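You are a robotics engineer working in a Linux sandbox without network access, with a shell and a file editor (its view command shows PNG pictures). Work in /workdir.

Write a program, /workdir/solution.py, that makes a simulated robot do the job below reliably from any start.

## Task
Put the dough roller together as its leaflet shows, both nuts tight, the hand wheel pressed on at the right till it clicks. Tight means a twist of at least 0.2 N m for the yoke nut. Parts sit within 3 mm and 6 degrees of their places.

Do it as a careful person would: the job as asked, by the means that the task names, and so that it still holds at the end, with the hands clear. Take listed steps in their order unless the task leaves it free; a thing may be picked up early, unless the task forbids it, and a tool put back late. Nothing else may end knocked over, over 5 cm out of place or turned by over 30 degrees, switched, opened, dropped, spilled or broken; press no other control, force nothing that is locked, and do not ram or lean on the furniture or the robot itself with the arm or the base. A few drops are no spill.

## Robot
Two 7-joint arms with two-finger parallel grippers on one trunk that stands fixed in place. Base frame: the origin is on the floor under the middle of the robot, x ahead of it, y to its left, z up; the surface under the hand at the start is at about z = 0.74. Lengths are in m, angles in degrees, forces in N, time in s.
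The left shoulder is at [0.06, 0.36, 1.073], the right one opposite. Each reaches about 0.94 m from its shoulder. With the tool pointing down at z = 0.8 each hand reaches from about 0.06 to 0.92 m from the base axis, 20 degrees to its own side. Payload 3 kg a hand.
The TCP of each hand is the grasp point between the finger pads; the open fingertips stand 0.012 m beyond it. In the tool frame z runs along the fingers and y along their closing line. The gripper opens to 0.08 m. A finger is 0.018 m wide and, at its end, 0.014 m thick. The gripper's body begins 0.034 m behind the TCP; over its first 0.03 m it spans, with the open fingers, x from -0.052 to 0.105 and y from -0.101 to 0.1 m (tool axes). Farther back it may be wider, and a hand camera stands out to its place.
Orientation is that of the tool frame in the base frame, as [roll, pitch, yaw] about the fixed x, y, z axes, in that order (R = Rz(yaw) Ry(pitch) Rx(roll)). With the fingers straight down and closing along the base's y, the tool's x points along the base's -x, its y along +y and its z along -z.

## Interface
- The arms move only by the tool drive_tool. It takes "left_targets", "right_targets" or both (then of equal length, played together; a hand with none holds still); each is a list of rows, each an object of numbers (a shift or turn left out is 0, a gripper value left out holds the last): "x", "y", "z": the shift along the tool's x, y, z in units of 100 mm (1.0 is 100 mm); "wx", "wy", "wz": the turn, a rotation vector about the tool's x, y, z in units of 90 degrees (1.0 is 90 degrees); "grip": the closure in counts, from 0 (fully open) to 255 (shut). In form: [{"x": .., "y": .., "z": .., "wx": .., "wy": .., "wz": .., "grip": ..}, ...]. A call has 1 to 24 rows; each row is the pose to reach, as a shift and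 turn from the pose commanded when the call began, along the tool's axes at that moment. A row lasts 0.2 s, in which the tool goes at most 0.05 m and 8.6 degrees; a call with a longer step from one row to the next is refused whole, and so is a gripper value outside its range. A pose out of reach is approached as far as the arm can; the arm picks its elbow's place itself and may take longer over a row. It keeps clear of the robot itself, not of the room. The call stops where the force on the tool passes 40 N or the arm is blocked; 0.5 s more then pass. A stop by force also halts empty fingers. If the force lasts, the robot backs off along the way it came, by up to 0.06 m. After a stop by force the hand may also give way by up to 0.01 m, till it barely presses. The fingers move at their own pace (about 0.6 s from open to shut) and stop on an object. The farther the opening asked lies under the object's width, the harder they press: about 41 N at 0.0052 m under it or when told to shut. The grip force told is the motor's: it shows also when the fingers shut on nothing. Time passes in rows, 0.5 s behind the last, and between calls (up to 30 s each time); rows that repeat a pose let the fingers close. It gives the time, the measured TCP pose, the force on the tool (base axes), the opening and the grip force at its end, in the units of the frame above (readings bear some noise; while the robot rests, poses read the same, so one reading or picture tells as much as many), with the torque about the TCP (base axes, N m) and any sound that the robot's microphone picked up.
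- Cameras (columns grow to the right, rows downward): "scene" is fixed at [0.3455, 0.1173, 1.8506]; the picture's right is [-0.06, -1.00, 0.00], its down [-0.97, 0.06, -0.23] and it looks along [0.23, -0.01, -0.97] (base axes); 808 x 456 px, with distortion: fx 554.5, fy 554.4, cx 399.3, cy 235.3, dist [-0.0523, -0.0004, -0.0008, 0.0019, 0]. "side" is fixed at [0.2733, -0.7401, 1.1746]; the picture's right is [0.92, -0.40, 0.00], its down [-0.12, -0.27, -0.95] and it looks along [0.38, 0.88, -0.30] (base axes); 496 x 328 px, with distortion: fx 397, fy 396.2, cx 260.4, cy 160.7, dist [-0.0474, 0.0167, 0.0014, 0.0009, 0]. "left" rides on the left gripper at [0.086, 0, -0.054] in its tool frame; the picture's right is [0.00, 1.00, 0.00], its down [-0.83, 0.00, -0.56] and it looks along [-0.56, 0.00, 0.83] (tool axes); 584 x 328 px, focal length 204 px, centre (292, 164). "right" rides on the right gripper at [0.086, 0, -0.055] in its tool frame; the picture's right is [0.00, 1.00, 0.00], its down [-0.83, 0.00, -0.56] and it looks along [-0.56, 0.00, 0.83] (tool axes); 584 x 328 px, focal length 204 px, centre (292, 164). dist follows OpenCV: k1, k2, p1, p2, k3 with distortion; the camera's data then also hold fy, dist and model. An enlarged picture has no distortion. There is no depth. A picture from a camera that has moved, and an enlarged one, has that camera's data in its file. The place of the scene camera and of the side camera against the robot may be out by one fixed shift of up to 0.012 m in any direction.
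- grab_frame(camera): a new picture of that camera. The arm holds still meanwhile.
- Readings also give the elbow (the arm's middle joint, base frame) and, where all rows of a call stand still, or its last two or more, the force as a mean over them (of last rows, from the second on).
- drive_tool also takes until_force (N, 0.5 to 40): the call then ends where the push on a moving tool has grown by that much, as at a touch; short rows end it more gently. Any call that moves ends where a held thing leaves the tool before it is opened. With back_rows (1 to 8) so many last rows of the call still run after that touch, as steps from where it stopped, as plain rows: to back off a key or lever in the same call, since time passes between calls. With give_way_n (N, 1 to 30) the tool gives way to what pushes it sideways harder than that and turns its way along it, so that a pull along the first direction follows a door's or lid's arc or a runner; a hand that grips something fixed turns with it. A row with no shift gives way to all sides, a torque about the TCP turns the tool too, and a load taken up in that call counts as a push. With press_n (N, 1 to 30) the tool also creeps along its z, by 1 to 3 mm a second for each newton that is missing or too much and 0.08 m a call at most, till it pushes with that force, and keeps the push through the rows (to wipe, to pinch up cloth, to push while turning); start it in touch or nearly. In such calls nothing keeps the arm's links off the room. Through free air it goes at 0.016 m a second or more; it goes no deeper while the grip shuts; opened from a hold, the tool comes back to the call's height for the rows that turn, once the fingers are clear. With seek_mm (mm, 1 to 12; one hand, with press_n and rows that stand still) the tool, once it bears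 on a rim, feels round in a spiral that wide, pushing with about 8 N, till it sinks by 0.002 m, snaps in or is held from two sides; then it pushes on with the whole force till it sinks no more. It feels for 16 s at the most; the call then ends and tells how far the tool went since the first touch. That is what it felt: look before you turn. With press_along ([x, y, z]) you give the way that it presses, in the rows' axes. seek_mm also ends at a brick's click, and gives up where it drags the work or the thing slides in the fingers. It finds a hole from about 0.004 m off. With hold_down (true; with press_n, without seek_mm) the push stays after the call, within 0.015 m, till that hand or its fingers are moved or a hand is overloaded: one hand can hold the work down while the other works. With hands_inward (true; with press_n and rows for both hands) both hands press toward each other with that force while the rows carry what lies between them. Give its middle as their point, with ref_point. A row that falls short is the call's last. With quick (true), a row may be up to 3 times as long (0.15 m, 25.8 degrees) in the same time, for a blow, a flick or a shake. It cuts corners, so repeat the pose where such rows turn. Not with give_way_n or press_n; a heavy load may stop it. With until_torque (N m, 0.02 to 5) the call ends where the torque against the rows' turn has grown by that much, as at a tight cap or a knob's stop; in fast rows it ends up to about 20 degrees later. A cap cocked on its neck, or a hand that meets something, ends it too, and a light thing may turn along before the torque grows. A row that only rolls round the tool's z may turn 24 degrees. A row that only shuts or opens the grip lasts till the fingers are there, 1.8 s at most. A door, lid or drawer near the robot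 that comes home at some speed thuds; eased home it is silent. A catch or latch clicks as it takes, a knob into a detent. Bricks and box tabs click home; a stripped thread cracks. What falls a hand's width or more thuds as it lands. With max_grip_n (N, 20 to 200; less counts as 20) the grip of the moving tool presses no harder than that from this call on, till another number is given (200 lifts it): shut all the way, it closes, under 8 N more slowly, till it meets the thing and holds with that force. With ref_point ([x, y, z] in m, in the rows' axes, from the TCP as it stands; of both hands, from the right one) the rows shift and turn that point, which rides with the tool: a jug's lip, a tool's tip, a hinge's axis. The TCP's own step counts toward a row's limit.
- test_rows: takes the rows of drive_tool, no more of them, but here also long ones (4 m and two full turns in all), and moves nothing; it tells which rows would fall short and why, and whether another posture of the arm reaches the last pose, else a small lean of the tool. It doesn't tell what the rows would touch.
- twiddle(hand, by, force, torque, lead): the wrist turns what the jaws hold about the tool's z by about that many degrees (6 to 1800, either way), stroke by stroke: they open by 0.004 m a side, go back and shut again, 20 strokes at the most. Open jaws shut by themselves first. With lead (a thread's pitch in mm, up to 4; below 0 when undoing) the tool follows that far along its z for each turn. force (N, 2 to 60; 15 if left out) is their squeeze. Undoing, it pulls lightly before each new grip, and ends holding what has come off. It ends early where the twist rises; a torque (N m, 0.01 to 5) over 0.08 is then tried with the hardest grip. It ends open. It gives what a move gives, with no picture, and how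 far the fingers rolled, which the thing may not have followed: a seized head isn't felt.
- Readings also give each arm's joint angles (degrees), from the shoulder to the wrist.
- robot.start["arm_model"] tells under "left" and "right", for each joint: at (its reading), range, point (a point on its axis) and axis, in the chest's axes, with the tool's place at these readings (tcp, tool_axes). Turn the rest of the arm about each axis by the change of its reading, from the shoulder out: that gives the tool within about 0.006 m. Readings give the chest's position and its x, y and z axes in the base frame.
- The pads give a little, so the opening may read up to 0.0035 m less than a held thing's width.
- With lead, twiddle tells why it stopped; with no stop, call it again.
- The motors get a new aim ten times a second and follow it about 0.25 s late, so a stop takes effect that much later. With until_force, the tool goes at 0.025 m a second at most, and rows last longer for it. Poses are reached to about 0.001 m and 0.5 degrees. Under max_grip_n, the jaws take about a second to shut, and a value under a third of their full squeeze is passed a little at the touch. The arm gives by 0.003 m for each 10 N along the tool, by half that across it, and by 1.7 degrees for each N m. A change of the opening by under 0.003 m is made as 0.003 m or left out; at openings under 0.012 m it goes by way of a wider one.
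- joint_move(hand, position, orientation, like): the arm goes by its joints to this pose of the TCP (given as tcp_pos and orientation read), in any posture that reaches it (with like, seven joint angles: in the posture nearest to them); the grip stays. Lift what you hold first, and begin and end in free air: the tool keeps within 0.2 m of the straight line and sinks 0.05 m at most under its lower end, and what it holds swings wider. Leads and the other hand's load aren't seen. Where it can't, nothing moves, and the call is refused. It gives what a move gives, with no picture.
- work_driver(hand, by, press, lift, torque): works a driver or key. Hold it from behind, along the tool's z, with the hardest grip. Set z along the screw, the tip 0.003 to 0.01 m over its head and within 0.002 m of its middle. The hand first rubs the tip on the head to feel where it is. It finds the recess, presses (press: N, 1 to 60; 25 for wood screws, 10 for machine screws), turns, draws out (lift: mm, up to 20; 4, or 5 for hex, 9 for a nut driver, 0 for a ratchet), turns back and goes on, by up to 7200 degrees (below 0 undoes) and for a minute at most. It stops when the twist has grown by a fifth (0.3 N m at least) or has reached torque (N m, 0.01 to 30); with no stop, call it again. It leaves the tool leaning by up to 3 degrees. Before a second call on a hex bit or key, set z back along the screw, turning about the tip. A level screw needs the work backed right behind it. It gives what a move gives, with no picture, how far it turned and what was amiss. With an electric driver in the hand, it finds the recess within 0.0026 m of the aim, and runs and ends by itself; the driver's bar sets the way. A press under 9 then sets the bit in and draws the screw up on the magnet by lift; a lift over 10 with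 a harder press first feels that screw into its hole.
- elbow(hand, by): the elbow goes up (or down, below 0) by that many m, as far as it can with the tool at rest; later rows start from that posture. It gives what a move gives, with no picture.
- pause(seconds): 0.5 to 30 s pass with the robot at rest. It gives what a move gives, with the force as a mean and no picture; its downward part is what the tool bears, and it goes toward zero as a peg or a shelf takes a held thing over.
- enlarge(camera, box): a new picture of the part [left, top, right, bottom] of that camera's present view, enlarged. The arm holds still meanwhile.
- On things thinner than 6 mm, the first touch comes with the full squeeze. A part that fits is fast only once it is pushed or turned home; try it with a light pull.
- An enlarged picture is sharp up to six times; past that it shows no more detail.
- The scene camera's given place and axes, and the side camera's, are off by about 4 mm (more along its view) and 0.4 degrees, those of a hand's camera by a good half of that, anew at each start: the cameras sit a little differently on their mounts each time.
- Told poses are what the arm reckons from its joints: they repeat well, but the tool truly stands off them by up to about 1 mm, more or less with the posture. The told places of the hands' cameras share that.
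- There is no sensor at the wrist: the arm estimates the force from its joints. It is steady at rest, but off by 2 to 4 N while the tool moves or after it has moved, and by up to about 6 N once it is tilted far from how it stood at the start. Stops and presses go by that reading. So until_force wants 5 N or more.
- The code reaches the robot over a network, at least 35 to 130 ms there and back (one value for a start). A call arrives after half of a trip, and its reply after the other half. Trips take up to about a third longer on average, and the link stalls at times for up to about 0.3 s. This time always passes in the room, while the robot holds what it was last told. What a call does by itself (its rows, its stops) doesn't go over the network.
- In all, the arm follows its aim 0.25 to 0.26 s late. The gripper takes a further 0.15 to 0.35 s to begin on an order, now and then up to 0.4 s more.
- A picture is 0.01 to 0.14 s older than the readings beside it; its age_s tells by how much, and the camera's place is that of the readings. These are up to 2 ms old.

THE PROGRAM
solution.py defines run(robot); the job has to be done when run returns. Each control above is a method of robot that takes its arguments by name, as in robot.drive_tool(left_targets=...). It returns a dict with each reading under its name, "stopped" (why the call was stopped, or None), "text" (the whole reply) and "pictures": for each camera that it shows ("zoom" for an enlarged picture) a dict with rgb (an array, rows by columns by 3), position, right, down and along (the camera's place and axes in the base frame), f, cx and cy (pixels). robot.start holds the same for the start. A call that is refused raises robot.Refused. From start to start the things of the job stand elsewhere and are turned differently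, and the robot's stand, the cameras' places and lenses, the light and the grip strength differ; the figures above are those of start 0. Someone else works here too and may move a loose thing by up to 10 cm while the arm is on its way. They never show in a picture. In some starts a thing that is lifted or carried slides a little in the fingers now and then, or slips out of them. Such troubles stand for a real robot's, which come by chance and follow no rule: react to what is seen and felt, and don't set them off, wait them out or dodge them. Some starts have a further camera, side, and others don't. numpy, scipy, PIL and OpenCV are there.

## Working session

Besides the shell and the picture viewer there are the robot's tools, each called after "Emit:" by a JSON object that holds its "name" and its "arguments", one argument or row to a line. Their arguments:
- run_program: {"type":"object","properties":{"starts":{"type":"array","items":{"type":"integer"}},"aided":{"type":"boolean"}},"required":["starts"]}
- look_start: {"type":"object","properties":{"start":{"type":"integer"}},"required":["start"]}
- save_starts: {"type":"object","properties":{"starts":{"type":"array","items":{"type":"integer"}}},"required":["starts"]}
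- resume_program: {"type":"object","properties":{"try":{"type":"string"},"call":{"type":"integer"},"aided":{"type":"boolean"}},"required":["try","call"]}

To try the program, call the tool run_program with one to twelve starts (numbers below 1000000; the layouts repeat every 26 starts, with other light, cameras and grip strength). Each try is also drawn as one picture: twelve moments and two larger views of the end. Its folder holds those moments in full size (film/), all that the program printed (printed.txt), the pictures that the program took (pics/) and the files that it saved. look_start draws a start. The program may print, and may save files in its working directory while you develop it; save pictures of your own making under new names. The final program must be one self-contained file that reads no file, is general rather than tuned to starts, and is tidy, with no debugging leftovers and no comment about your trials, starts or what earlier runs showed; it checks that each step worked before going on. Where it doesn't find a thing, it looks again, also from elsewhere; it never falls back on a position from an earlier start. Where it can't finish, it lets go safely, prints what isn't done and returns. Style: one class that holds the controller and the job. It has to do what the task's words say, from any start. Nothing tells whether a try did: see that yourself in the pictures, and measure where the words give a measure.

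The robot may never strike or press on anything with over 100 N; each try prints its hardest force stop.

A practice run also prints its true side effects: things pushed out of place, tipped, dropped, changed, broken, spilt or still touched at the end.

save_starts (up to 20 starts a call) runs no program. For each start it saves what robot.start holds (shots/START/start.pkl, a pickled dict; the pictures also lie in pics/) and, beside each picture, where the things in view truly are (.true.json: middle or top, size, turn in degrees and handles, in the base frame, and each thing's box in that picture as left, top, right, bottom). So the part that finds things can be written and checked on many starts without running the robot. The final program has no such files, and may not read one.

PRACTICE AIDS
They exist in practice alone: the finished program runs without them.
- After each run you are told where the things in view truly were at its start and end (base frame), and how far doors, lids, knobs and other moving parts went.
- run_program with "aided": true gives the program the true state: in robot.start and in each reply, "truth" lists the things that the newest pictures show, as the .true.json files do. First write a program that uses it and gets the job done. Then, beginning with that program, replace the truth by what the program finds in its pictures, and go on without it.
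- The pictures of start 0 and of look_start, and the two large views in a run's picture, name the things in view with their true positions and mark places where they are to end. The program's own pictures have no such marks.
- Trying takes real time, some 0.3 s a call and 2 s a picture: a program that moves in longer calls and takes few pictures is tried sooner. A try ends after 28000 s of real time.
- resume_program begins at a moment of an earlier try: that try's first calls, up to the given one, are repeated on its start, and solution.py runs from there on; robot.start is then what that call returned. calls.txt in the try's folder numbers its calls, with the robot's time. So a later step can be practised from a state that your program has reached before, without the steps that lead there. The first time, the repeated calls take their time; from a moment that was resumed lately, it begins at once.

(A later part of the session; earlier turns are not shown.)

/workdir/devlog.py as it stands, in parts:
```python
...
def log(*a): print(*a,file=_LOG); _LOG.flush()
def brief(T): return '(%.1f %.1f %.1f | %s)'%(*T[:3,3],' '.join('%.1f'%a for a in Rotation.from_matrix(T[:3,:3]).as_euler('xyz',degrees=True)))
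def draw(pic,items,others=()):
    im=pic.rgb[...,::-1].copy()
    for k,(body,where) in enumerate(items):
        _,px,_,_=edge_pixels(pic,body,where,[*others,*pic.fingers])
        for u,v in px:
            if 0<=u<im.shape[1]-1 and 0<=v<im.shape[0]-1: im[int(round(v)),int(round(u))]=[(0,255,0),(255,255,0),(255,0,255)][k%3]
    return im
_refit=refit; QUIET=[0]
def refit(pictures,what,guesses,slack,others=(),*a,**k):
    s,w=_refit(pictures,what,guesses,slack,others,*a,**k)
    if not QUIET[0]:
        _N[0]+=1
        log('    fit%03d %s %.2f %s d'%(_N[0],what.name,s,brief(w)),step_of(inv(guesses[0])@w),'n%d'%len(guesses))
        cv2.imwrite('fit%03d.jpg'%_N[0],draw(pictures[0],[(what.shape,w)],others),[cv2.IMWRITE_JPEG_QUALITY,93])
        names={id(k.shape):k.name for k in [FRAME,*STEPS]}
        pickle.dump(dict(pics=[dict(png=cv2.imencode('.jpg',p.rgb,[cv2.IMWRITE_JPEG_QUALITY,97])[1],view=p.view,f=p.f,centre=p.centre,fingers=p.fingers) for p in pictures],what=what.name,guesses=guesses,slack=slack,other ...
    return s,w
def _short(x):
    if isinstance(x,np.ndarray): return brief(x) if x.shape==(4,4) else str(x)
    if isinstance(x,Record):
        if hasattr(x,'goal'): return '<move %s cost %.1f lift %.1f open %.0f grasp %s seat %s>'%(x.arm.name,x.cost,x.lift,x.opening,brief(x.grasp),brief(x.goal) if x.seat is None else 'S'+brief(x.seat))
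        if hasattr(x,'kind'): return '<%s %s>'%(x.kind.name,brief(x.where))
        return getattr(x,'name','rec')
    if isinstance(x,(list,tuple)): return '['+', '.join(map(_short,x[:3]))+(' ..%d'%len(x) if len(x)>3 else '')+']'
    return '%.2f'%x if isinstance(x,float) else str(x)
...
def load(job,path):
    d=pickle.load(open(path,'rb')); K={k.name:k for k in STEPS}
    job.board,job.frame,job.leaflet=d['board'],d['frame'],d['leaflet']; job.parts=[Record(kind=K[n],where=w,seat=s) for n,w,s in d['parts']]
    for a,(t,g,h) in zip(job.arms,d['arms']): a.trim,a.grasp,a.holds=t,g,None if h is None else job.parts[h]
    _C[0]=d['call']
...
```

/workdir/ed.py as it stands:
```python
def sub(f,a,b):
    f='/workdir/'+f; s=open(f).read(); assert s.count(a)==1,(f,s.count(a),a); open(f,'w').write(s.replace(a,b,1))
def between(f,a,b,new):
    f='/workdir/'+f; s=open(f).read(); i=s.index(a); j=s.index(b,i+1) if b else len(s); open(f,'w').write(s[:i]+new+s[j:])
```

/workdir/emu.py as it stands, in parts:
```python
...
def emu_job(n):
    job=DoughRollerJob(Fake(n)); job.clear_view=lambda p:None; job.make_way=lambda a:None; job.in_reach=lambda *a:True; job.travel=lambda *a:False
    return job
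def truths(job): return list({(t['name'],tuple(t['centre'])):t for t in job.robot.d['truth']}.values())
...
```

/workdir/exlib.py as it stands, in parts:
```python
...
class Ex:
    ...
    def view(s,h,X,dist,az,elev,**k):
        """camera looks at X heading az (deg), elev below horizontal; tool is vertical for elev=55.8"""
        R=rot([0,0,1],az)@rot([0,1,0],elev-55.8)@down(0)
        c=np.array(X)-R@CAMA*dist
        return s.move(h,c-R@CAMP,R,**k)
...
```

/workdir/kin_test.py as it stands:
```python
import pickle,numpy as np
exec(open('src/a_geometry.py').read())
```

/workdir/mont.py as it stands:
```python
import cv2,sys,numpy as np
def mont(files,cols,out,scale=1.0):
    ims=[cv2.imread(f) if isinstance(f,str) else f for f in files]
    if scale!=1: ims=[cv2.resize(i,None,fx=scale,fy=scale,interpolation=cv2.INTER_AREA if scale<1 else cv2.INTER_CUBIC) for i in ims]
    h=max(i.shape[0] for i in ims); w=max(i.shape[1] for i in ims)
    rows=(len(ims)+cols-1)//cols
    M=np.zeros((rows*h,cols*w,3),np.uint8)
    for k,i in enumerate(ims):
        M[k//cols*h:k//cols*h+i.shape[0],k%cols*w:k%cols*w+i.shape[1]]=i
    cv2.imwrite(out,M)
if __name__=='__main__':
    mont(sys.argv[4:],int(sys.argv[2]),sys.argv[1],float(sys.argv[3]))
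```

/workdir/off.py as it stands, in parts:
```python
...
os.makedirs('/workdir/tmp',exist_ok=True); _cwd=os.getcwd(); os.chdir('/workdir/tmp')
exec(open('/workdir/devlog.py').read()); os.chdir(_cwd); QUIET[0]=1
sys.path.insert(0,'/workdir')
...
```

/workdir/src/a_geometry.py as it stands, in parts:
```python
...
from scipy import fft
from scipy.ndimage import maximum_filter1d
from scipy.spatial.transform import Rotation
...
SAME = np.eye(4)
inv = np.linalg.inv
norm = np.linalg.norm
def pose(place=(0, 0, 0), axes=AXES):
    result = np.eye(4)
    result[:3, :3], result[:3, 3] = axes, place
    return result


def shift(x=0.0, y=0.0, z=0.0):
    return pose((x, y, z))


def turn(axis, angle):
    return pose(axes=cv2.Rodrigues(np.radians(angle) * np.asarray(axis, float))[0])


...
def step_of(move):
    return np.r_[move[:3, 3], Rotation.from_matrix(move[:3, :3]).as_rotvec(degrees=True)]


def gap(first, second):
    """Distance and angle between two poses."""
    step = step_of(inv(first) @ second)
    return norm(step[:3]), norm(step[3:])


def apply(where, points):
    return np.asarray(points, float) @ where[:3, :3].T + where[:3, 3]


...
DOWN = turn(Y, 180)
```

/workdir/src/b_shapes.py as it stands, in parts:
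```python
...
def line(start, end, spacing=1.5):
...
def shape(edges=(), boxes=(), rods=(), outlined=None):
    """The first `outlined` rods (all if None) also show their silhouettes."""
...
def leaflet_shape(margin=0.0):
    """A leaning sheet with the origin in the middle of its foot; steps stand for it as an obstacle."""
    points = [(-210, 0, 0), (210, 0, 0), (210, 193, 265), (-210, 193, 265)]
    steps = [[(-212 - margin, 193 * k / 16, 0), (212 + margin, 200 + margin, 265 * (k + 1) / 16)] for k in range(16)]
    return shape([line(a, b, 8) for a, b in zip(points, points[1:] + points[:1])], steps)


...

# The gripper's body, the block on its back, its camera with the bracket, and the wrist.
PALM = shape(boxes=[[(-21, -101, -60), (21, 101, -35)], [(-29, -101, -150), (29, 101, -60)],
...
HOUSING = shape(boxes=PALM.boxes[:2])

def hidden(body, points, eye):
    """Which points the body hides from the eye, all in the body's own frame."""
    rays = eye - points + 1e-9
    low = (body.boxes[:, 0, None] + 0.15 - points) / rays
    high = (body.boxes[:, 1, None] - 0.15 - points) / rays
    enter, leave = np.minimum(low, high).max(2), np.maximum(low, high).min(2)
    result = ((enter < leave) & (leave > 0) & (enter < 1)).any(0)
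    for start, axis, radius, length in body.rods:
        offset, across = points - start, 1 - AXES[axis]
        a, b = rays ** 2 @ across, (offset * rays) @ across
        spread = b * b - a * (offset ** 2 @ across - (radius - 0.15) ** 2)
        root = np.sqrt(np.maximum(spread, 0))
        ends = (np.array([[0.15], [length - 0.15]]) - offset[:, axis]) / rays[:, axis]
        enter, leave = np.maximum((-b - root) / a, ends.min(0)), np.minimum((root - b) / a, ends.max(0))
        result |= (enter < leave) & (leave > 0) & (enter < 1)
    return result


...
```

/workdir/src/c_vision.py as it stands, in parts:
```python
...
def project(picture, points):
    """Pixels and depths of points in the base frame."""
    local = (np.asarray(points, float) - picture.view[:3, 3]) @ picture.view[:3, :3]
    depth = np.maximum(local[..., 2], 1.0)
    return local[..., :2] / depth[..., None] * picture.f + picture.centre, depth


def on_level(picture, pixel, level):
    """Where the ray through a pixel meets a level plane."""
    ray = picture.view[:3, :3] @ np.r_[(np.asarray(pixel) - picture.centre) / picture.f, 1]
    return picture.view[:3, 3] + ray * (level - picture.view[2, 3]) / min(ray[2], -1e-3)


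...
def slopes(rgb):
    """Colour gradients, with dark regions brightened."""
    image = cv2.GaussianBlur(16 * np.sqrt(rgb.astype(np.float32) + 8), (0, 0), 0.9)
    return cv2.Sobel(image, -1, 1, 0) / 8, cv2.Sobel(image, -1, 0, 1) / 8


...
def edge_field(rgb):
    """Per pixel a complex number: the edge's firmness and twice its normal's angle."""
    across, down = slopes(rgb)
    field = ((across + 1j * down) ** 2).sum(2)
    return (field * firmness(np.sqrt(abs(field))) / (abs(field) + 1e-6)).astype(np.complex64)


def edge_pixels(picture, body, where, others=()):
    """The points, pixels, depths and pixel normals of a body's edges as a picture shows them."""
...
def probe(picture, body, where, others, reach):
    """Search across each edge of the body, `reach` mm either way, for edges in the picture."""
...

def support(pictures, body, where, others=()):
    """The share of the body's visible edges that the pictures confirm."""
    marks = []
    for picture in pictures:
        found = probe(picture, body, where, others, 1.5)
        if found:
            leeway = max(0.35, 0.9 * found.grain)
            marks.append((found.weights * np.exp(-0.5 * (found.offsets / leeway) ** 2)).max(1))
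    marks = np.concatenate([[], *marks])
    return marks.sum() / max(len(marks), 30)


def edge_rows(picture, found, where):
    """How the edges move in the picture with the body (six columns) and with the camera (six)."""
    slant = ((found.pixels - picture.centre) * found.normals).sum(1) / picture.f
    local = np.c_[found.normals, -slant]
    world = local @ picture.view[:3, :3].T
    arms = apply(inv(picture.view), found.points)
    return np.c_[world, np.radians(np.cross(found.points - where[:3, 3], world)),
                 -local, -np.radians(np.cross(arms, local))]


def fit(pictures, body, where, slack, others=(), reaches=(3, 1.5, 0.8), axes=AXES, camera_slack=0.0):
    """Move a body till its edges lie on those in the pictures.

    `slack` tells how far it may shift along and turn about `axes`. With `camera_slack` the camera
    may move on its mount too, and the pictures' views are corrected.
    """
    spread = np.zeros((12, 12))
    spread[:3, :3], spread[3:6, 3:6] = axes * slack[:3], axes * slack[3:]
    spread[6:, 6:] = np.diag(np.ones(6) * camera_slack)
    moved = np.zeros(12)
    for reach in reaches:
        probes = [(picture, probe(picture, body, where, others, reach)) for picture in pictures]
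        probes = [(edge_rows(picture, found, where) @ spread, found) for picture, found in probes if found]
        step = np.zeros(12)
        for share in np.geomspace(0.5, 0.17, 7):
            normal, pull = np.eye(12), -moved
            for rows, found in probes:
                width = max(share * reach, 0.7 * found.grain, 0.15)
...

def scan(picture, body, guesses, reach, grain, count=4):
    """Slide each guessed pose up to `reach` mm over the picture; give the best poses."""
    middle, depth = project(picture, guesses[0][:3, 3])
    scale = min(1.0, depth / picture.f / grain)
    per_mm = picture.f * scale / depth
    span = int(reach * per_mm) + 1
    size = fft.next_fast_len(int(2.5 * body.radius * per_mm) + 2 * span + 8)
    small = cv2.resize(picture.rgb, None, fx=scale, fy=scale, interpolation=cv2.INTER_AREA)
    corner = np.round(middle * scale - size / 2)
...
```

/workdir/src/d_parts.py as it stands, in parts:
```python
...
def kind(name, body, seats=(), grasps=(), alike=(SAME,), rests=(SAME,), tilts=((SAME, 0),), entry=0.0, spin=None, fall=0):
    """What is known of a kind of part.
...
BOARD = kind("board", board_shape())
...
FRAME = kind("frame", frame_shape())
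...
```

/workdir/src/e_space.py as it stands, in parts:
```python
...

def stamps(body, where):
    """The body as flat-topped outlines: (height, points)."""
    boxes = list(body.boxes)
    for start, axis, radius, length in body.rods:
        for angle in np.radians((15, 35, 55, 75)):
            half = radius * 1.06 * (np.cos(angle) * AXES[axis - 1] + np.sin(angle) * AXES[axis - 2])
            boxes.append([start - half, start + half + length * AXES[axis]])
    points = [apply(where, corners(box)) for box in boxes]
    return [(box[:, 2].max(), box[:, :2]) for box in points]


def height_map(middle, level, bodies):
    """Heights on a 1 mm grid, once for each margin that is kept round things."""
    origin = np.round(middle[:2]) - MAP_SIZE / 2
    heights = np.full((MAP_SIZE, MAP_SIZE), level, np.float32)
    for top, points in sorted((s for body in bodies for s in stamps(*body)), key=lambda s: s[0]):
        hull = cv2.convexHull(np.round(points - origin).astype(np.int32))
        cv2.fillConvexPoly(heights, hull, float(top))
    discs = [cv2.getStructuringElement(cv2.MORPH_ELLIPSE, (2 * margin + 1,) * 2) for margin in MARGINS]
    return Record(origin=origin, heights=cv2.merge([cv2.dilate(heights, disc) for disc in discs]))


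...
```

View /workdir/v/m.png

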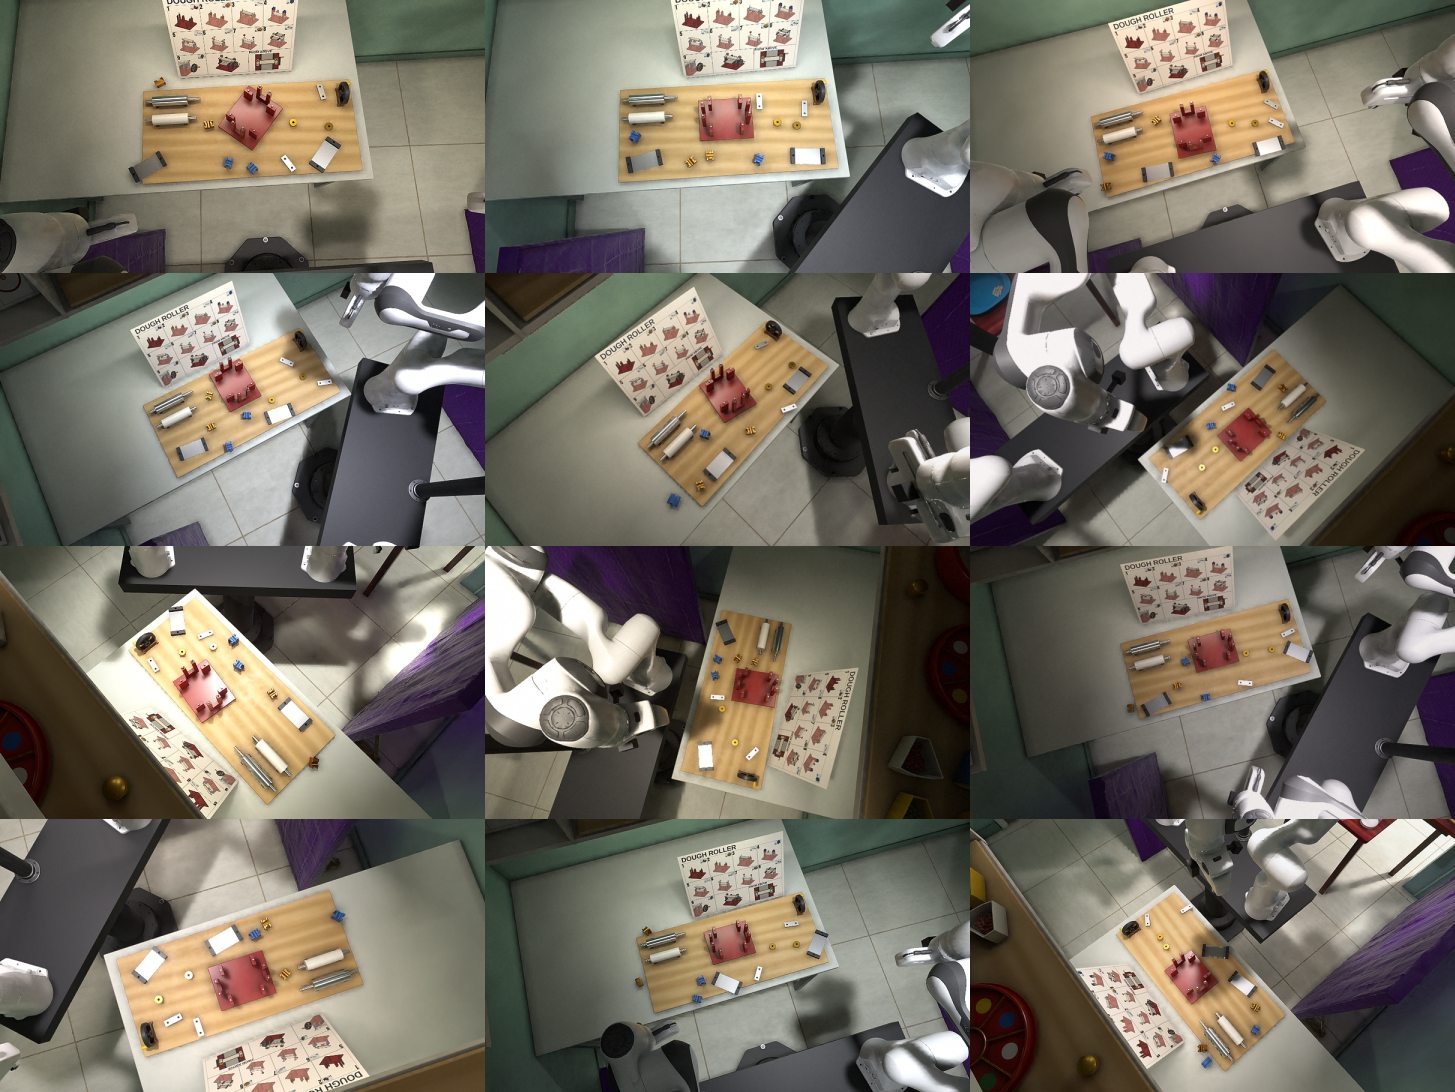

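```bash
cd /workdir; cat t8.py; cat > t9.py <<'E'
from off import *
F=pickle.load(open('tmp/fingers.pkl','rb'))
print(type(F),len(F),F[0].keys() if isinstance(F[0],dict) else F[0])
for d in F[::2]:
    print(brief(d['told']),step_of(d['trim']),d['width'],'%.0f'%d['f'],d['rgb'].shape)
E
python3 t9.py
```

```text
from emu import *
def cal(job,d,name):
    pics=[Record(**vars(p),slopes=slopes(p.rgb)) for p in d['cal'][name]]
    if len(pics)<4: return None
    t=[t for t in d['truth'] if t['name']=='roller frame'][0]; F=shift(*np.array(t['centre'])*1000)@shift(z=-66)@turn(Z,t['yaw']); told=pics[0].view
    fr=fit(pics,FRAME.shape,F,[4,4,0,0,0,3],(),(7,4,2,1,0.8),camera_slack=np.array([3,3,5,0.3,0.3,0.3]))
    return inv(told)@pics[0].view,fr
DATA=[]
for n in range(13):
    job=emu_job(n); d=job.robot.d
    for name in('left','right'):
        c=cal(job,d,name)
        if c is None: continue
        for w in (80,30):
            p=d[name+str(w)]; DATA.append(Record(n=n,name=name,rgb=p.rgb,f=p.f,centre=p.centre,told=inv(p.tool)@p.view,trim=c[0],width=p.width))
        print(n,name,step_of(c[0]),brief(c[1]))
pickle.dump(DATA,open('tmp/fingers.pkl','wb'))
ims=[]
for D in (DATA[1],DATA[11]):
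    k=5; p=Record(rgb=cv2.resize(D.rgb,None,fx=k,fy=k,interpolation=cv2.INTER_CUBIC),view=D.told@D.trim,f=D.f*k,centre=(D.centre+.5)*k-.5,fingers=[])
    b=finger_shape(D.width); sh=shape([outline(x,0.3) for x in b.boxes],b.boxes)
    im=draw(p,[(sh,SAME)]); im=(255*(im/255.)**0.6).astype(np.uint8); ims.append(im[650:1400,800:1500])
mont(ims,2,'v/m.png')
<class 'list'> 46 namespace(n=0, name='left', rgb=array([[[255, 237, 202],
        [252, 227, 194],
        [254, 227, 196],
        ...,
        [ 23,   7,  30],
        [ 21,   4,  26],
        [ 24,   2,  27]],

       [[251, 229, 196],
        [251, 227, 194],
        [248, 224, 193],
        ...,
        [ 29,   8,  31],
        [ 28,  10,  32],
        [ 29,   7,  32]],

       [[251, 227, 196],
        [250, 225, 193],
        [246, 222, 191],
        ...,
        [ 32,  11,  35],
        [ 34,  12,  38],
        [ 36,  10,  38]],

       ...,

       [[148, 127,  95],
        [147, 125,  93],
        [148, 127,  96],
        ...,
        [130, 109,  82],
        [130, 112,  85],
        [128, 110,  83]],

       [[153, 131, 100],
        [149, 125,  95],
        [151, 127,  96],
        ...,
        [125, 107,  79],
        [127, 109,  83],
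        [127, 107,  82]],

       [[149, 125,  94],
        [146, 123,  93],
        [146, 124,  93],
        ...,
        [128, 111,  83],
        [129, 110,  87],
        [122, 104,  79]]], shape=(328, 584, 3), dtype=uint8), f=340.2, centre=array([289. ,  54.4]), told=array([[ -0.  ,  -0.83,  -0.56,  86.54],
       [  1.  ,  -0.  ,   0.  ,  -0.26],
       [ -0.  ,  -0.56,   0.83, -54.62],
       [  0.  ,   0.  ,   0.  ,   1.  ]]), trim=array([[ 1.  ,  0.  ,  0.  , -0.88],
       [-0.  ,  1.  ,  0.  ,  0.67],
       [-0.  , -0.  ,  1.  , -3.5 ],
       [ 0.  ,  0.  ,  0.  ,  1.  ]]), width=80.0)Traceback (most recent call last):
  File "/workdir/t9.py", line 5, in <module>
    print(brief(d['told']),step_of(d['trim']),d['width'],'%.0f'%d['f'],d['rgb'].shape)
                ~^^^^^^^^
TypeError: 'types.SimpleNamespace' object is not subscriptable
```

```bash
cd /workdir; cat > t9.py <<'E'
from off import *
F=pickle.load(open('tmp/fingers.pkl','rb'))
for d in F[::2]:
    print(d.n,d.name[0],brief(d.told),brief(d.told@d.trim),d.width)
ims=[]
for D in (F[0],F[10],F[1],F[11]):
    k=6; c=project(Record(view=D.told@D.trim,f=D.f,centre=D.centre),np.array([0,D.width/2+7,0.]))[0].astype(int)
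    im=D.rgb[max(0,c[1]-60):c[1]+60,c[0]-55:c[0]+65,::-1]
    im=cv2.resize(im,None,fx=k,fy=k,interpolation=cv2.INTER_CUBIC); ims.append((255*(im/255.)**0.55).astype(np.uint8))
mont(ims,2,'v/m.png',0.8)
E
python3 t9.py
```

```text
0 l (86.5 -0.3 -54.6 | -34.2 0.0 90.0) (88.0 -1.1 -57.9 | -34.3 0.1 90.0) 80.0
0 r (85.3 -0.1 -54.2 | -34.2 0.0 90.1) (82.3 0.9 -48.5 | -34.1 -0.0 90.0) 80.0
1 l (86.7 -0.0 -54.1 | -34.2 0.0 90.0) (93.1 0.0 -57.6 | -34.0 -0.0 90.2) 80.0
1 r (85.8 -0.2 -54.4 | -34.2 0.1 90.0) (85.2 -0.4 -52.2 | -34.1 0.2 90.2) 80.0
2 l (86.6 -0.3 -54.2 | -34.2 0.0 90.0) (86.9 5.5 -56.2 | -34.1 0.0 89.9) 80.0
2 r (86.1 0.4 -54.2 | -34.3 -0.0 90.0) (89.2 -0.8 -57.5 | -34.5 -0.2 90.1) 80.0
3 l (85.4 0.5 -54.4 | -34.2 0.1 90.0) (89.3 0.7 -56.2 | -34.5 -0.1 90.1) 80.0
3 r (85.9 -0.0 -54.3 | -34.1 -0.0 90.0) (85.7 0.6 -58.1 | -34.1 0.1 89.8) 80.0
4 l (86.0 0.4 -54.5 | -34.2 0.0 90.0) (85.9 2.1 -55.7 | -34.3 -0.1 90.0) 80.0
4 r (85.8 0.3 -54.7 | -34.1 -0.0 90.0) (81.8 1.6 -48.9 | -34.1 -0.0 89.9) 80.0
5 l (85.5 -0.8 -54.1 | -34.3 0.1 90.0) (84.6 -0.9 -58.7 | -34.2 0.0 90.0) 79.9
6 l (85.0 0.2 -54.6 | -34.2 0.1 90.0) (82.6 0.6 -50.6 | -34.4 0.2 89.8) 80.10000000000001
6 r (85.5 0.2 -54.3 | -34.2 -0.1 90.0) (88.9 1.4 -61.2 | -34.2 0.0 90.1) 80.10000000000001
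7 l (85.9 0.9 -54.1 | -34.2 0.0 90.0) (87.5 2.4 -56.7 | -34.0 -0.1 90.0) 79.9
7 r (85.4 0.2 -54.3 | -34.2 -0.1 89.9) (86.3 2.9 -55.7 | -34.3 -0.0 90.0) 79.9
8 l (84.9 0.3 -54.2 | -34.3 -0.0 89.9) (83.7 -1.8 -56.7 | -34.1 0.2 90.2) 80.0
9 l (85.8 -1.0 -54.5 | -34.2 0.0 90.0) (85.8 -1.6 -50.0 | -34.0 0.1 90.2) 79.9
9 r (85.5 -0.0 -54.5 | -34.2 0.0 90.0) (83.1 -1.6 -52.5 | -34.2 0.0 90.1) 79.9
10 l (86.4 -0.0 -54.3 | -34.3 -0.0 90.0) (88.2 -0.8 -57.9 | -34.6 0.1 90.0) 79.9
10 r (85.6 -0.1 -54.4 | -34.2 -0.0 90.0) (83.5 -0.4 -50.4 | -34.4 0.1 89.8) 79.9
11 l (86.0 -0.7 -54.3 | -34.3 -0.0 90.1) (85.8 -0.2 -59.0 | -34.3 -0.1 90.1) 79.9
11 r (85.3 0.2 -54.5 | -34.3 0.1 90.0) (84.4 -2.4 -49.6 | -34.4 -0.2 90.1) 79.9
12 l (86.1 -0.6 -54.7 | -34.3 0.0 90.0) (84.8 -0.6 -55.2 | -34.4 0.2 90.0) 80.0
```

View /workdir/v/m.png

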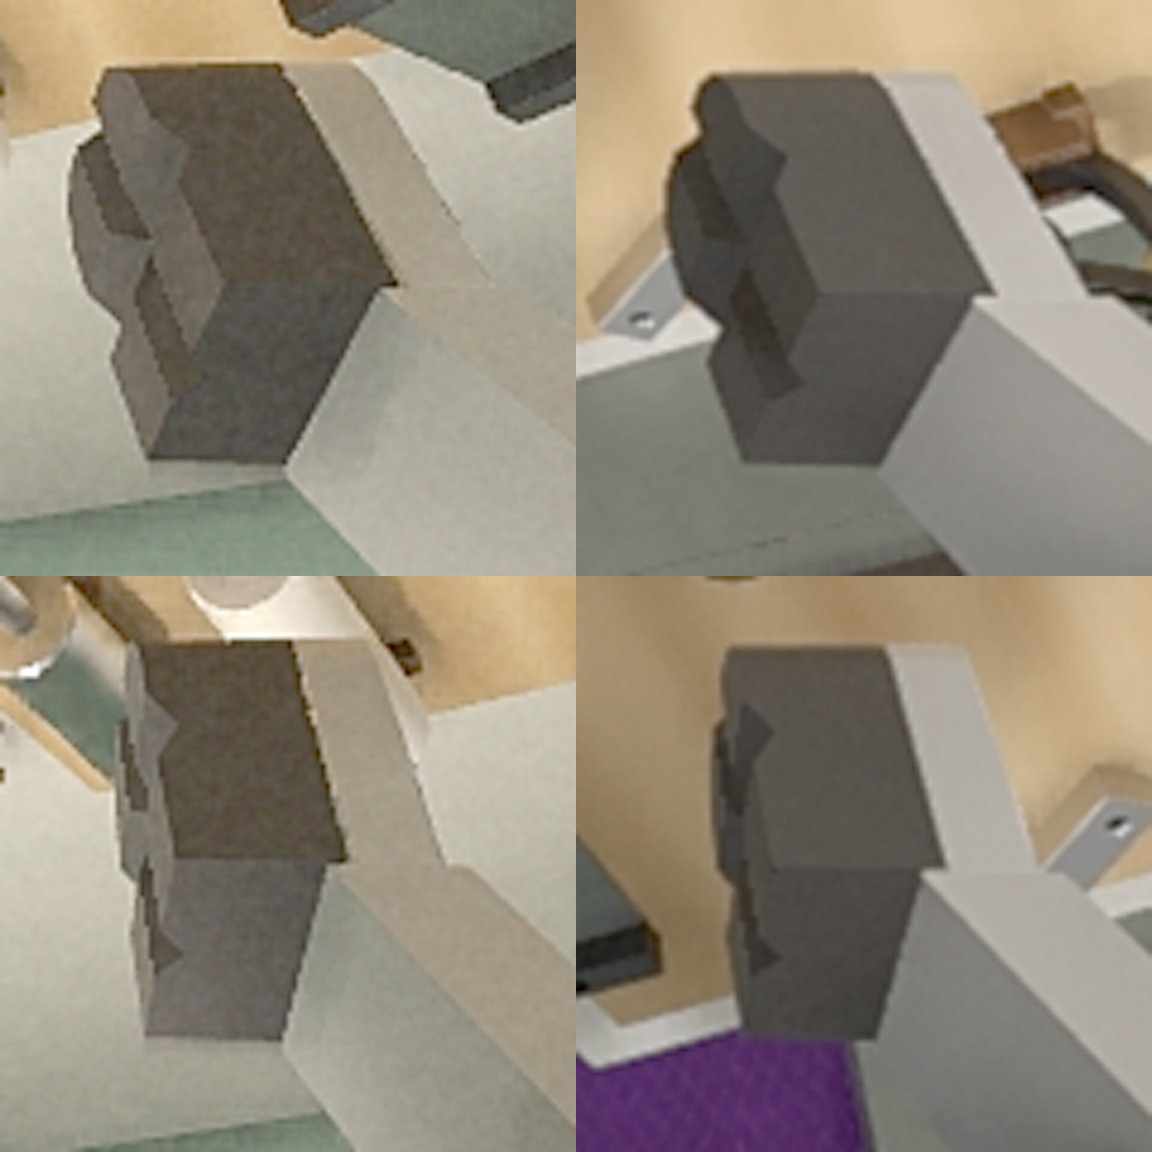

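```bash
cd /workdir; cat > t9.py <<'E'
from off import *
F=pickle.load(open('tmp/fingers.pkl','rb'))
P=dict(a=9.3,b=8.3,zt=9.5,zb=-6.5,zf=-6.5,x=8.75,a2=9.3)
def lines(P,w,j):
    h=w/2; x=P['x']
    return dict(a=line((x,j*(h+P['a']),-5.5),(x,j*(h+P['a']),1),.4),a2=line((x,j*(h+P['a2']),1),(x,j*(h+P['a2']),7),.4),b=line((-x+1,j*(h+P['b']),-6.5),(x-1,j*(h+P['b']),-6.5),.4),
        zt=line((x,j*(h+1),P['zt']),(x,j*(h+9),P['zt']),.4),zb=line((x,j*(h+1),P['zb']),(x,j*(h+9),P['zb']),.4),zf=line((-x,j*(h+1),P['zf']),(-x,j*(h+8),P['zf']),.4))
def sh(e): return shape(e,[[(0,0,-500),(1,1,-499)]])
pics=[Record(rgb=D.rgb,view=D.told@D.trim,f=D.f,centre=D.centre,fingers=[],slopes=slopes(D.rgb)) for D in F]
for it in range(3):
  for key in ['a','a2','b','zt','zb','zf']:
    best=[]
    for D,p in zip(F,pics):
        for j in (-1,1):
            vals=P[key]+np.arange(-2.5,2.5,.1)*(1 if it==0 else .5); sc=[]
            for v in vals:
                e=lines({**P,key:v},D.width,j)[key]; px=project(p,e[:,:3])[0].astype(np.float32)[None]
                sc.append(sum((cv2.remap(s,px,None,cv2.INTER_LINEAR)[0].mean(0)**2).sum() for s in p.slopes))
            best.append((vals[np.argmax(sc)],np.sqrt(max(sc)),D.width))
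    best=np.array(best); P[key]=np.median(best[:,0]); print(it,key,'%.2f sd %.2f  w80 %.2f w30 %.2f strength %.1f min %.1f'%(P[key],best[:,0].std(),np.median(best[best[:,2]>50,0]),np.median(best[best[:,2]<50,0]),np.median(best[:,1]),best[:,1].min()))
  for k in range(0,len(F),2):
    D=F[k]; p=pics[k]; p.view=D.told.copy()
    body=sh([e for j in(-1,1) for e in lines(P,D.width,j).values()])
    fit([p],body,SAME,[0]*6,(),(8,4,2,1,0.5),camera_slack=np.array([4,4,6,0,0,0.3])); pics[k+1].view=p.view
    if it==2: print(D.n,D.name[0],step_of(inv(D.told@D.trim)@p.view),'%.2f'%support([p],body,SAME))
E
python3 t9.py
```

```text
0 a 9.50 sd 0.70  w80 9.60 w30 9.40 strength 42.8 min 26.5
0 a2 9.50 sd 0.70  w80 9.55 w30 9.50 strength 43.0 min 26.6
0 b 7.80 sd 0.74  w80 7.70 w30 7.90 strength 28.8 min 1.5
0 zt 9.40 sd 0.65  w80 9.45 w30 9.40 strength 49.3 min 12.8
0 zb -5.90 sd 1.22  w80 -6.05 w30 -5.80 strength 7.0 min 2.3
0 zf -5.60 sd 0.70  w80 -5.60 w30 -5.65 strength 38.2 min 4.6
1 a 9.50 sd 0.25  w80 9.55 w30 9.45 strength 42.3 min 0.5
1 a2 9.50 sd 0.27  w80 9.50 w30 9.45 strength 42.4 min 1.1
1 b 7.80 sd 0.24  w80 7.80 w30 7.85 strength 28.7 min 1.2
1 zt 9.30 sd 0.35  w80 9.30 w30 9.30 strength 47.9 min 13.3
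1 zb -5.72 sd 0.61  w80 -5.77 w30 -5.65 strength 6.5 min 2.2
1 zf -5.70 sd 0.36  w80 -5.70 w30 -5.72 strength 37.5 min 3.9
2 a 9.50 sd 0.25  w80 9.50 w30 9.45 strength 42.3 min 0.5
2 a2 9.45 sd 0.27  w80 9.50 w30 9.45 strength 42.5 min 1.1
2 b 7.80 sd 0.24  w80 7.80 w30 7.85 strength 28.7 min 1.2
2 zt 9.25 sd 0.35  w80 9.25 w30 9.30 strength 47.9 min 13.0
2 zb -5.72 sd 0.56  w80 -5.72 w30 -5.70 strength 6.5 min 2.2
2 zf -5.70 sd 0.36  w80 -5.70 w30 -5.75 strength 37.5 min 3.9
0 l [ 0.84  0.99  0.8   0.12 -0.09  0.04] 0.83
0 r [ 0.1   0.21 -0.28 -0.05 -0.01  0.02] 0.90
1 l [-1.34  1.06  0.09 -0.17  0.15 -0.2 ] 0.86
1 r [-0.44  0.39  0.01 -0.11  0.02 -0.19] 0.87
2 l [-3.69 -2.78 -8.08 -0.06 -0.02  0.29] 0.42
2 r [-1.14  0.59  0.07  0.2   0.16 -0.16] 0.88
3 l [-0.72  0.71  0.76  0.34  0.21 -0.06] 0.88
3 r [ 0.71 -0.27  1.11 -0.06 -0.17  0.31] 0.89
4 l [-1.    0.55  0.25  0.1   0.04 -0.08] 0.88
4 r [-0.35 -0.01  0.59  0.   -0.09  0.16] 0.80
5 l [ 0.43 -0.66  0.17 -0.07  0.09 -0.07] 0.78
6 l [ 0.03  0.06 -0.91  0.13 -0.16 -0.03] 0.86
6 r [ 0.75  0.27  0.28 -0.07 -0.   -0.14] 0.82
7 l [-1.11  0.49 -0.16 -0.17  0.1   0.06] 0.85
7 r [-1.36  0.04  0.72  0.1   0.02 -0.06] 0.91
8 l [-0.37 -0.82 -0.19 -0.14 -0.01 -0.2 ] 0.79
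9 l [ 0.69 -0.16 -0.12 -0.19  0.06 -0.11] 0.86
9 r [-0.38  0.09 -0.24 -0.    0.09 -0.12] 0.85
10 l [ 0.11  1.29  0.37  0.34 -0.07  0.09] 0.86
10 r [ 0.48  0.17 -0.49  0.13 -0.15  0.22] 0.87
11 l [ 0.76  0.32  0.45  0.02  0.05 -0.07] 0.85
11 r [ 3.4  -2.57 -7.04  0.15  0.26  0.33] 0.41
12 l [ 0.56  0.38  0.5   0.12 -0.1  -0.13] 0.88
```

```bash
cd /workdir; cp -r src tmp/src_ctx3; cat > e1.py <<'E'
from ed import *
# shapes
sub('src/b_shapes.py','''# The gripper's body,''','''def pad_shape(width):
    """The edges of the black finger pads that face the hand's camera."""
    paths = [((8.75, 9.5, -5.5), (8.75, 9.5, 7)), ((-8, 7.8, -6.5), (8, 7.8, -6.5)), ((8.75, 1, 9.3), (8.75, 9, 9.3)),
             ((8.75, 1, -5.7), (8.75, 9, -5.7)), ((-8.75, 1, -5.7), (-8.75, 8, -5.7))]
    return shape([line(*(path + Y * width / 2) * (1, j, 1), 0.4) for path in paths for j in (-1, 1)], HOUSING.boxes)


# The gripper's body,''')
sub('src/b_shapes.py','''def hidden(body''','''def solids(body, where):
    """The corners of boxes that together fill a body."""
    boxes = list(body.boxes)
    for start, axis, radius, length in body.rods:
        for angle in np.radians((15, 35, 55, 75)):
            half = radius * 1.06 * (np.cos(angle) * AXES[axis - 1] + np.sin(angle) * AXES[axis - 2])
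            boxes.append([start - half, start + half + length * AXES[axis]])
    return apply(where, np.array(boxes)[:, list(product((0, 1), repeat=3)), (0, 1, 2)])


def hidden(body''')
between('src/e_space.py','def stamps(','def height_map','')
sub('src/e_space.py','''    for top, points in sorted((s for body in bodies for s in stamps(*body)), key=lambda s: s[0]):
        hull = cv2.convexHull(np.round(points - origin).astype(np.int32))
        cv2.fillConvexPoly(heights, hull, float(top))
''','''    for box in sorted((box for body in bodies for box in solids(*body)), key=lambda box: box[:, 2].max()):
        paint(heights, box[:, :2] - origin, box[:, 2].max())
''')
between('src/c_vision.py','def support(','def edge_rows','''def marks(pictures, body, where, others):
    """For each visible bit of the body's edges, how well the pictures confirm it, from 0 to 1."""
    result = [[]]
    for picture in pictures:
        found = probe(picture, body, where, others, 1.5)
        if found:
            leeway = max(0.35, 0.9 * found.grain)
            result.append((found.weights * np.exp(-0.5 * (found.offsets / leeway) ** 2)).max(1))
    return np.concatenate(result)


def sighting(pictures, what, where, others=()):
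    """A pose with the share of its edges that show, and with its evidence: those less the missing."""
    shown = marks(pictures, what.shape, where, others)
    return Record(kind=what, where=where, share=shown.sum() / max(len(shown), 30), evidence=(shown - 0.3).sum())


def likeliest(sightings):
    return max(sightings, key=lambda seen: seen.evidence)


''')
between('src/c_vision.py','def scan(','# ----','''def paint(image, points, value):
    cv2.fillConvexPoly(image, cv2.convexHull(np.round(np.clip(points, -1e4, 1e4)).astype(np.int32)), float(value))


def lens(picture):
    """The matrix from a direction in the base frame to a pixel."""
    return np.c_[picture.f * AXES[:, :2], (*picture.centre, 1)] @ picture.view[:3, :3].T


def plan_view(picture, middle, size, grain, others):
    """The picture's edges as if the camera looked straight down, with the other bodies left out."""
    eye = picture.view[:3, 3]
    plan = Record(view=pose(eye, DOWN[:3, :3]), f=(eye[2] - middle[2]) / grain, centre=np.zeros(2))
    plan.centre = size / 2 - project(plan, middle)[0]
    warp = lens(plan) @ inv(lens(picture))
    rgb = cv2.GaussianBlur(picture.rgb, (0, 0), 0.35 * grain * picture.f / norm(middle - eye))
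    free = cv2.warpPerspective(np.ones(rgb.shape[:2], np.uint8), warp, (size, size))
    free = cv2.erode(free, np.ones((5, 5)))
    for box in (box for body in (*others, *picture.fingers) for box in solids(*body)):
        if box[:, 2].max() < eye[2]:
            paint(free, project(plan, box)[0], 0)
    plan.field = edge_field(cv2.warpPerspective(rgb, warp, (size, size))) * cv2.erode(free, np.ones((3, 3)))
    return plan


def scan(picture, body, guesses, reach, grain, others=()):
    """Slide each guessed pose up to `reach` mm over the picture; give (match, pose), the best first."""
    span = int(reach / grain) + 1
    size = fft.next_fast_len(int(2.5 * body.radius / grain) + 2 * span + 8)
    plan = plan_view(picture, guesses[0][:3, 3], size, grain, others)
    spectrum = fft.fft2(plan.field)
    results = []
    for guess in guesses:
        _, pixels, _, normals = edge_pixels(plan, body, guess)
        cells = np.round(pixels).astype(int) % size
        template = np.zeros((size, size), np.complex64)
        template[cells[:, 1], cells[:, 0]] = (normals @ (1, 1j)) ** 2
        match = fft.ifft2(spectrum * fft.fft2(template).conj()).real
        match = np.roll(match, span, (0, 1))[:2 * span + 1, :2 * span + 1]
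        row, column = np.unravel_index(match.argmax(), match.shape)
        pixel = project(plan, guess[:3, 3])[0] + (column - span, row - span)
        results.append((match.max() / (np.count_nonzero(template) + 20),
                        pose(on_level(plan, pixel, guess[2, 3]), guess[:3, :3])))
    return sorted(results, key=lambda result: -result[0])


def distinct(matches, count, distance, angle=17):
    """The poses of the first matches that differ by this distance or angle."""
    poses = []
    for _, where in matches:
        if len(poses) < count and not any(np.less(gap(where, other), (distance, angle)).all() for other in poses):
            poses.append(where)
    return poses


def refit(pictures, what, guesses, slack, others=(), reaches=(3, 1.5, 0.8)):
    """Fit a kind of thing from each guess; `slack` is for level and upright shifts and turns."""
    slack = np.repeat(np.array(slack, float), (2, 1, 2, 1))
    sightings = []
    for guess in guesses:
        spread = np.diag(slack)
        if what.spin is not None:
            axis = guess[:3, :3] @ what.spin
            spread[3:, 3:] -= np.outer(axis, axis * slack[3:])
        sightings.append(sighting(pictures, what, fit(pictures, what.shape, guess, spread, others, reaches), others))
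    return likeliest(sightings)


''')
between('src/c_vision.py','def fit(','    moved = np.zeros(12)','''def fit(pictures, body, where, slack, others=(), reaches=(3, 1.5, 0.8), camera_slack=(0,) * 6):
    """Move a body till its edges lie on those in the pictures.

    The columns of `slack` are the shifts and turns that it may well make. With `camera_slack` the
    camera may move on its mount too, and the pictures' views are corrected.
    """
    spread = block_diag(slack, np.diag(camera_slack))
''')
sub('src/a_geometry.py','from scipy.ndimage','from scipy.linalg import block_diag\nfrom scipy.ndimage')
E
python3 e1.py
cat > t10.py <<'E'
from emu import *
from t2 import truth_job
LEAFLET=kind('leaflet',leaflet_shape())
def tr(job):
    T=truths(job); out={}
    for t in T:
        c=np.array(t['centre'])*1000; W=shift(*c)@turn(Z,t['yaw'])
        if t['name']=='roller frame': out['frame']=shift(z=-66)@W
        if t['name']=='drive roller': out['board']=W@turn(Z,-90)@shift(-9)@shift(275,-120,-20)
        if 'leaflet' in t['name']: out['leaflet']=W@shift(0,-96.5,-133)
    return out
ims=[]
for n in range(13):
    job=emu_job(n); T=tr(job); t0=time.time()
    p=job.picture(job.scene)
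    m=scan(p,BOARD.shape,[job.board@turn(Z,y) for y in range(-180,0,2)],300,6)
    g=distinct(m,3,20,5); res=[]
    told=p.view
    for w in g:
        p.view=told
        w=fit([p],BOARD.shape,w,np.diag([20,20,0,0,0,3]),(),(20,10,5,3),(0,0,12,.4,.4,0)); res.append((sighting([p],BOARD,w),p.view))
    s,p.view=max(res,key=lambda r:r[0].evidence); job.board=s.where; job.scene.trim=inv(told)@p.view
    print(n,'board %.2f'%m[0][0],['%.2f'%r[0].share for r in res],step_of(inv(T['board'])@s.where),step_of(job.scene.trim)[2:5],'%.1fs'%(time.time()-t0))
    p=job.picture(job.scene,job.board[:3,3],230)
    m=scan(p,FRAME.shape,[job.board@turn(Z,y) for y in range(0,180,4)],220,3)
    w=m[0][1]; p=job.picture(job.scene,apply(w,(0,0,60)),150)
    m2=scan(p,FRAME.shape,[w@turn(Z,y) for y in range(-4,5,2)],15,1.5)
    a=refit([p],FRAME,[m2[0][1]],[4,0,0,3],(),(5,3,1.5,1)); b=refit([p],FRAME,[a.where@turn(Z,180)],[4,0,0,3],(),(1.5,1))
    s=likeliest([a,b]); d=T['frame']@inv(s.where)
    print('   frame %.2f %.2f'%(m[0][0],m2[0][0]),'%.2f/%.0f %.2f/%.0f'%(a.share,a.evidence,b.share,b.evidence),step_of(inv(T['frame'])@s.where),'board after',step_of(inv(T['board'])@d@job.board))
    p=job.picture(job.scene)
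    m=scan(p,LEAFLET.shape,[job.board@shift(0,200,-12)@turn(Z,y) for y in range(-15,16,2)],130,5)
    l=refit([p],LEAFLET,distinct(m,3,15,4),[15,0,0,3],(),(15,8,4,3))
    print('   leaflet %.2f %.2f'%(m[0][0],l.share),step_of(inv(job.board)@l.where)[[0,1,5]],step_of(inv(T['leaflet'])@d@l.where)[[0,1,5]] if 'leaflet' in T else '','%.1fs'%(time.time()-t0))
    ims.append(draw(p,[(BOARD.shape,job.board),(FRAME.shape,s.where),(LEAFLET.shape,l.where)]))
mont(ims[:6],2,'v/m.png',.9)
E
python3 - <<'E'
import re
s=open('/workdir/devlog.py').read()
i=s.index('def refit('); j=s.index('def _short')
s=s[:i]+'''def refit(pictures,what,guesses,slack,others=(),*a,**k):
    r=_refit(pictures,what,guesses,slack,others,*a,**k)
    if not QUIET[0]:
        _N[0]+=1; w=r.where
        log('    fit%03d %s %.2f/%.0f %s d'%(_N[0],what.name,r.share,r.evidence,brief(w)),step_of(inv(guesses[0])@w),'n%d'%len(guesses))
        cv2.imwrite('fit%03d.jpg'%_N[0],draw(pictures[0],[(what.shape,w)],others),[cv2.IMWRITE_JPEG_QUALITY,90])
    return r
'''+s[j:]
open('/workdir/devlog.py','w').write(s)
E
python3 t10.py
```

```text
Traceback (most recent call last):
  File "/workdir/e1.py", line 51, in <module>
    between('src/c_vision.py','def scan(','# ----','''def paint(image, points, value):
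    ~~~~~~~^^^^^^^^^^^^^^^^^^^^^^^^^^^^^^^^^^^^^^^^^^^^^^^^^^^^^^^^^^^^^^^^^^^^^^^^^^^
  File "/workdir/ed.py", line 4, in between
    f='/workdir/'+f; s=open(f).read(); i=s.index(a); j=s.index(b,i+1) if b else len(s); open(f,'w').write(s[:i]+new+s[j:])
                                                       ~~~~~~~^^^^^^^
ValueError: substring not found
Traceback (most recent call last):
  File "/workdir/t10.py", line 17, in <module>
    g=distinct(m,3,20,5); res=[]
      ^^^^^^^^
NameError: name 'distinct' is not defined
```

```bash
cd /workdir; cp tmp/src_ctx3/*.py src/; sed -i "s/'def scan(','# ----'/'def scan(',None/" e1.py; python3 e1.py; python3 t10.py
```

```text
0 board 0.74 ['0.74', '0.32', '0.22'] [-5.21 -4.92  0.    0.    0.   -0.09] [ 8.63 -0.06 -0.37] 0.2s
   frame 0.48 0.61 0.69/519 0.71/549 [ 5.72 -0.92  0.    0.    0.   -0.21] board after [-0.74 -1.08  0.    0.    0.    0.12]
   leaflet 0.39 0.84 [-40.82 174.94   0.21]  0.7s
1 board 0.79 ['0.82', '0.81', '0.33'] [-7.2  -5.72  0.    0.    0.    0.21] [12.04 -0.37  0.12] 0.1s
   frame 0.49 0.66 0.64/486 0.62/460 [-6.92 -3.56  0.    0.    0.    0.17] board after [-0.38 -2.16  0.    0.    0.    0.03]
   leaflet 0.39 0.86 [-143.93  175.79   -0.06] [-214.16  -30.54   -3.02] 0.6s
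2 board 0.70 ['0.70', '0.25', '0.31'] [ 0.43 -2.57  0.    0.    0.   -0.1 ] [ 3.38 -0.11 -0.18] 0.1s
   frame 0.47 0.58 0.66/490 0.64/461 [-1.12 -1.82  0.    0.    0.    0.01] board after [-1.33 -1.36  0.    0.    0.   -0.11]
   leaflet 0.69 0.71 [-143.74  174.92    0.64]  0.6s
3 board 0.70 ['0.74', '0.35', '0.28'] [ -1.37 -11.     0.     0.     0.    -0.11] [10.81 -0.13  0.07] 0.1s
   frame 0.49 0.65 0.70/576 0.72/610 [ 8.16  0.23  0.    0.    0.   -0.53] board after [-1.13 -2.86  0.    0.    0.    0.42]
   leaflet 0.54 0.57 [-106.45  218.     -0.29]  0.7s
4 board 0.69 ['0.68', '0.36', '0.20'] [-17.07   9.42   0.     0.     0.     0.01] [ 6.77 -0.44 -0.55] 0.2s
   frame 0.55 0.68 0.71/582 0.70/556 [ 6.36 15.86  0.    0.    0.    0.44] board after [-3.79 -0.85  0.    0.    0.   -0.44]
   leaflet 0.71 0.57 [-158.97  174.29    0.07]  0.7s
5 board 0.68 ['0.70', '0.22', '0.17'] [ 5.11  2.47  0.    0.    0.   -0.13] [ 6.55 -0.14 -0.2 ] 0.1s
   frame 0.55 0.65 0.67/266 0.65/249 [ 4.11  3.15  0.    0.    0.   -0.09] board after [ 1.05 -0.67  0.    0.    0.   -0.03]
   leaflet 0.57 0.30 [-15.04 118.75  -0.18] [ -1.92 -63.41  -0.22] 0.6s
6 board 0.73 ['0.66', '0.32', '0.56'] [-17.36  -0.58   0.     0.     0.    -0.42] [ 2.72 -0.01 -0.33] 0.1s
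   frame 0.46 0.60 0.66/458 0.64/438 [ 0.89 13.84  0.    0.    0.   -0.07] board after [-3.53 -0.26  0.    0.    0.   -0.34]
   leaflet 0.77 0.73 [-20.71 174.13  -0.49]  0.6s
7 board 0.68 ['0.71', '0.26', '0.45'] [-0.44 -1.3   0.    0.    0.    0.22] [13.9  -0.15 -0.15] 0.2s
   frame 0.48 0.57 0.64/410 0.61/377 [-1.88  2.28  0.    0.    0.    0.51] board after [-2.57  1.72  0.    0.    0.   -0.29]
   leaflet 0.48 0.53 [ 50.04 341.62  -0.15]  0.7s
8 board 0.72 ['0.74', '0.27', '0.60'] [ 1.02  8.93  0.    0.    0.   -0.18] [ 2.48 -0.13 -0.08] 0.1s
   frame 0.41 0.56 0.58/336 0.60/360 [-8.66  0.6   0.    0.    0.    0.23] board after [ 0.63  0.11  0.    0.    0.   -0.42]
   leaflet 0.57 0.58 [ 60.72 162.36  -7.32]  0.6s
9 board 0.71 ['0.74', '0.25', '0.33'] [-1.45  6.67  0.    0.    0.    0.4 ] [14.67 -0.2   0.06] 0.1s
   frame 0.45 0.63 0.66/330 0.63/304 [-2.02  7.82  0.    0.    0.    0.36] board after [ 0.37 -1.15  0.    0.    0.    0.05]
   leaflet 0.58 0.64 [-56.92 173.69  -0.18] [ 11.7  -37.17   4.87] 0.6s
10 board 0.76 ['0.76', '0.26', '0.19'] [-1.71 13.52  0.    0.    0.    0.23] [5.22 0.06 0.1 ] 0.1s
   frame 0.51 0.67 0.70/249 0.68/234 [-1.2  12.02  0.    0.    0.    0.16] board after [-0.59  1.5   0.    0.    0.    0.06]
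   leaflet 0.51 0.57 [-152.17  170.61    0.47] [-149.7   -42.61   -2.46] 0.7s
11 board 0.64 ['0.74', '0.35', '0.30'] [ 7.74 -1.04  0.    0.    0.    0.33] [13.   -0.19  0.04] 0.1s
   frame 0.46 0.66 0.71/614 0.69/580 [7.63 1.54 0.   0.   0.   0.38] board after [-0.11 -2.57  0.    0.    0.   -0.05]
   leaflet 0.57 0.55 [ 87.92 141.12  -1.23]  0.7s
12 board 0.67 ['0.69', '0.38', '0.29'] [-4.2   3.6   0.    0.    0.   -0.15] [ 6.71 -0.05  0.01] 0.1s
   frame 0.48 0.60 0.63/362 0.61/339 [-1.34  2.66  0.    0.    0.   -0.35] board after [-2.68  0.92  0.    0.    0.    0.2 ]
   leaflet 0.66 0.29 [-45.01 106.36  -1.7 ]  0.7s
```

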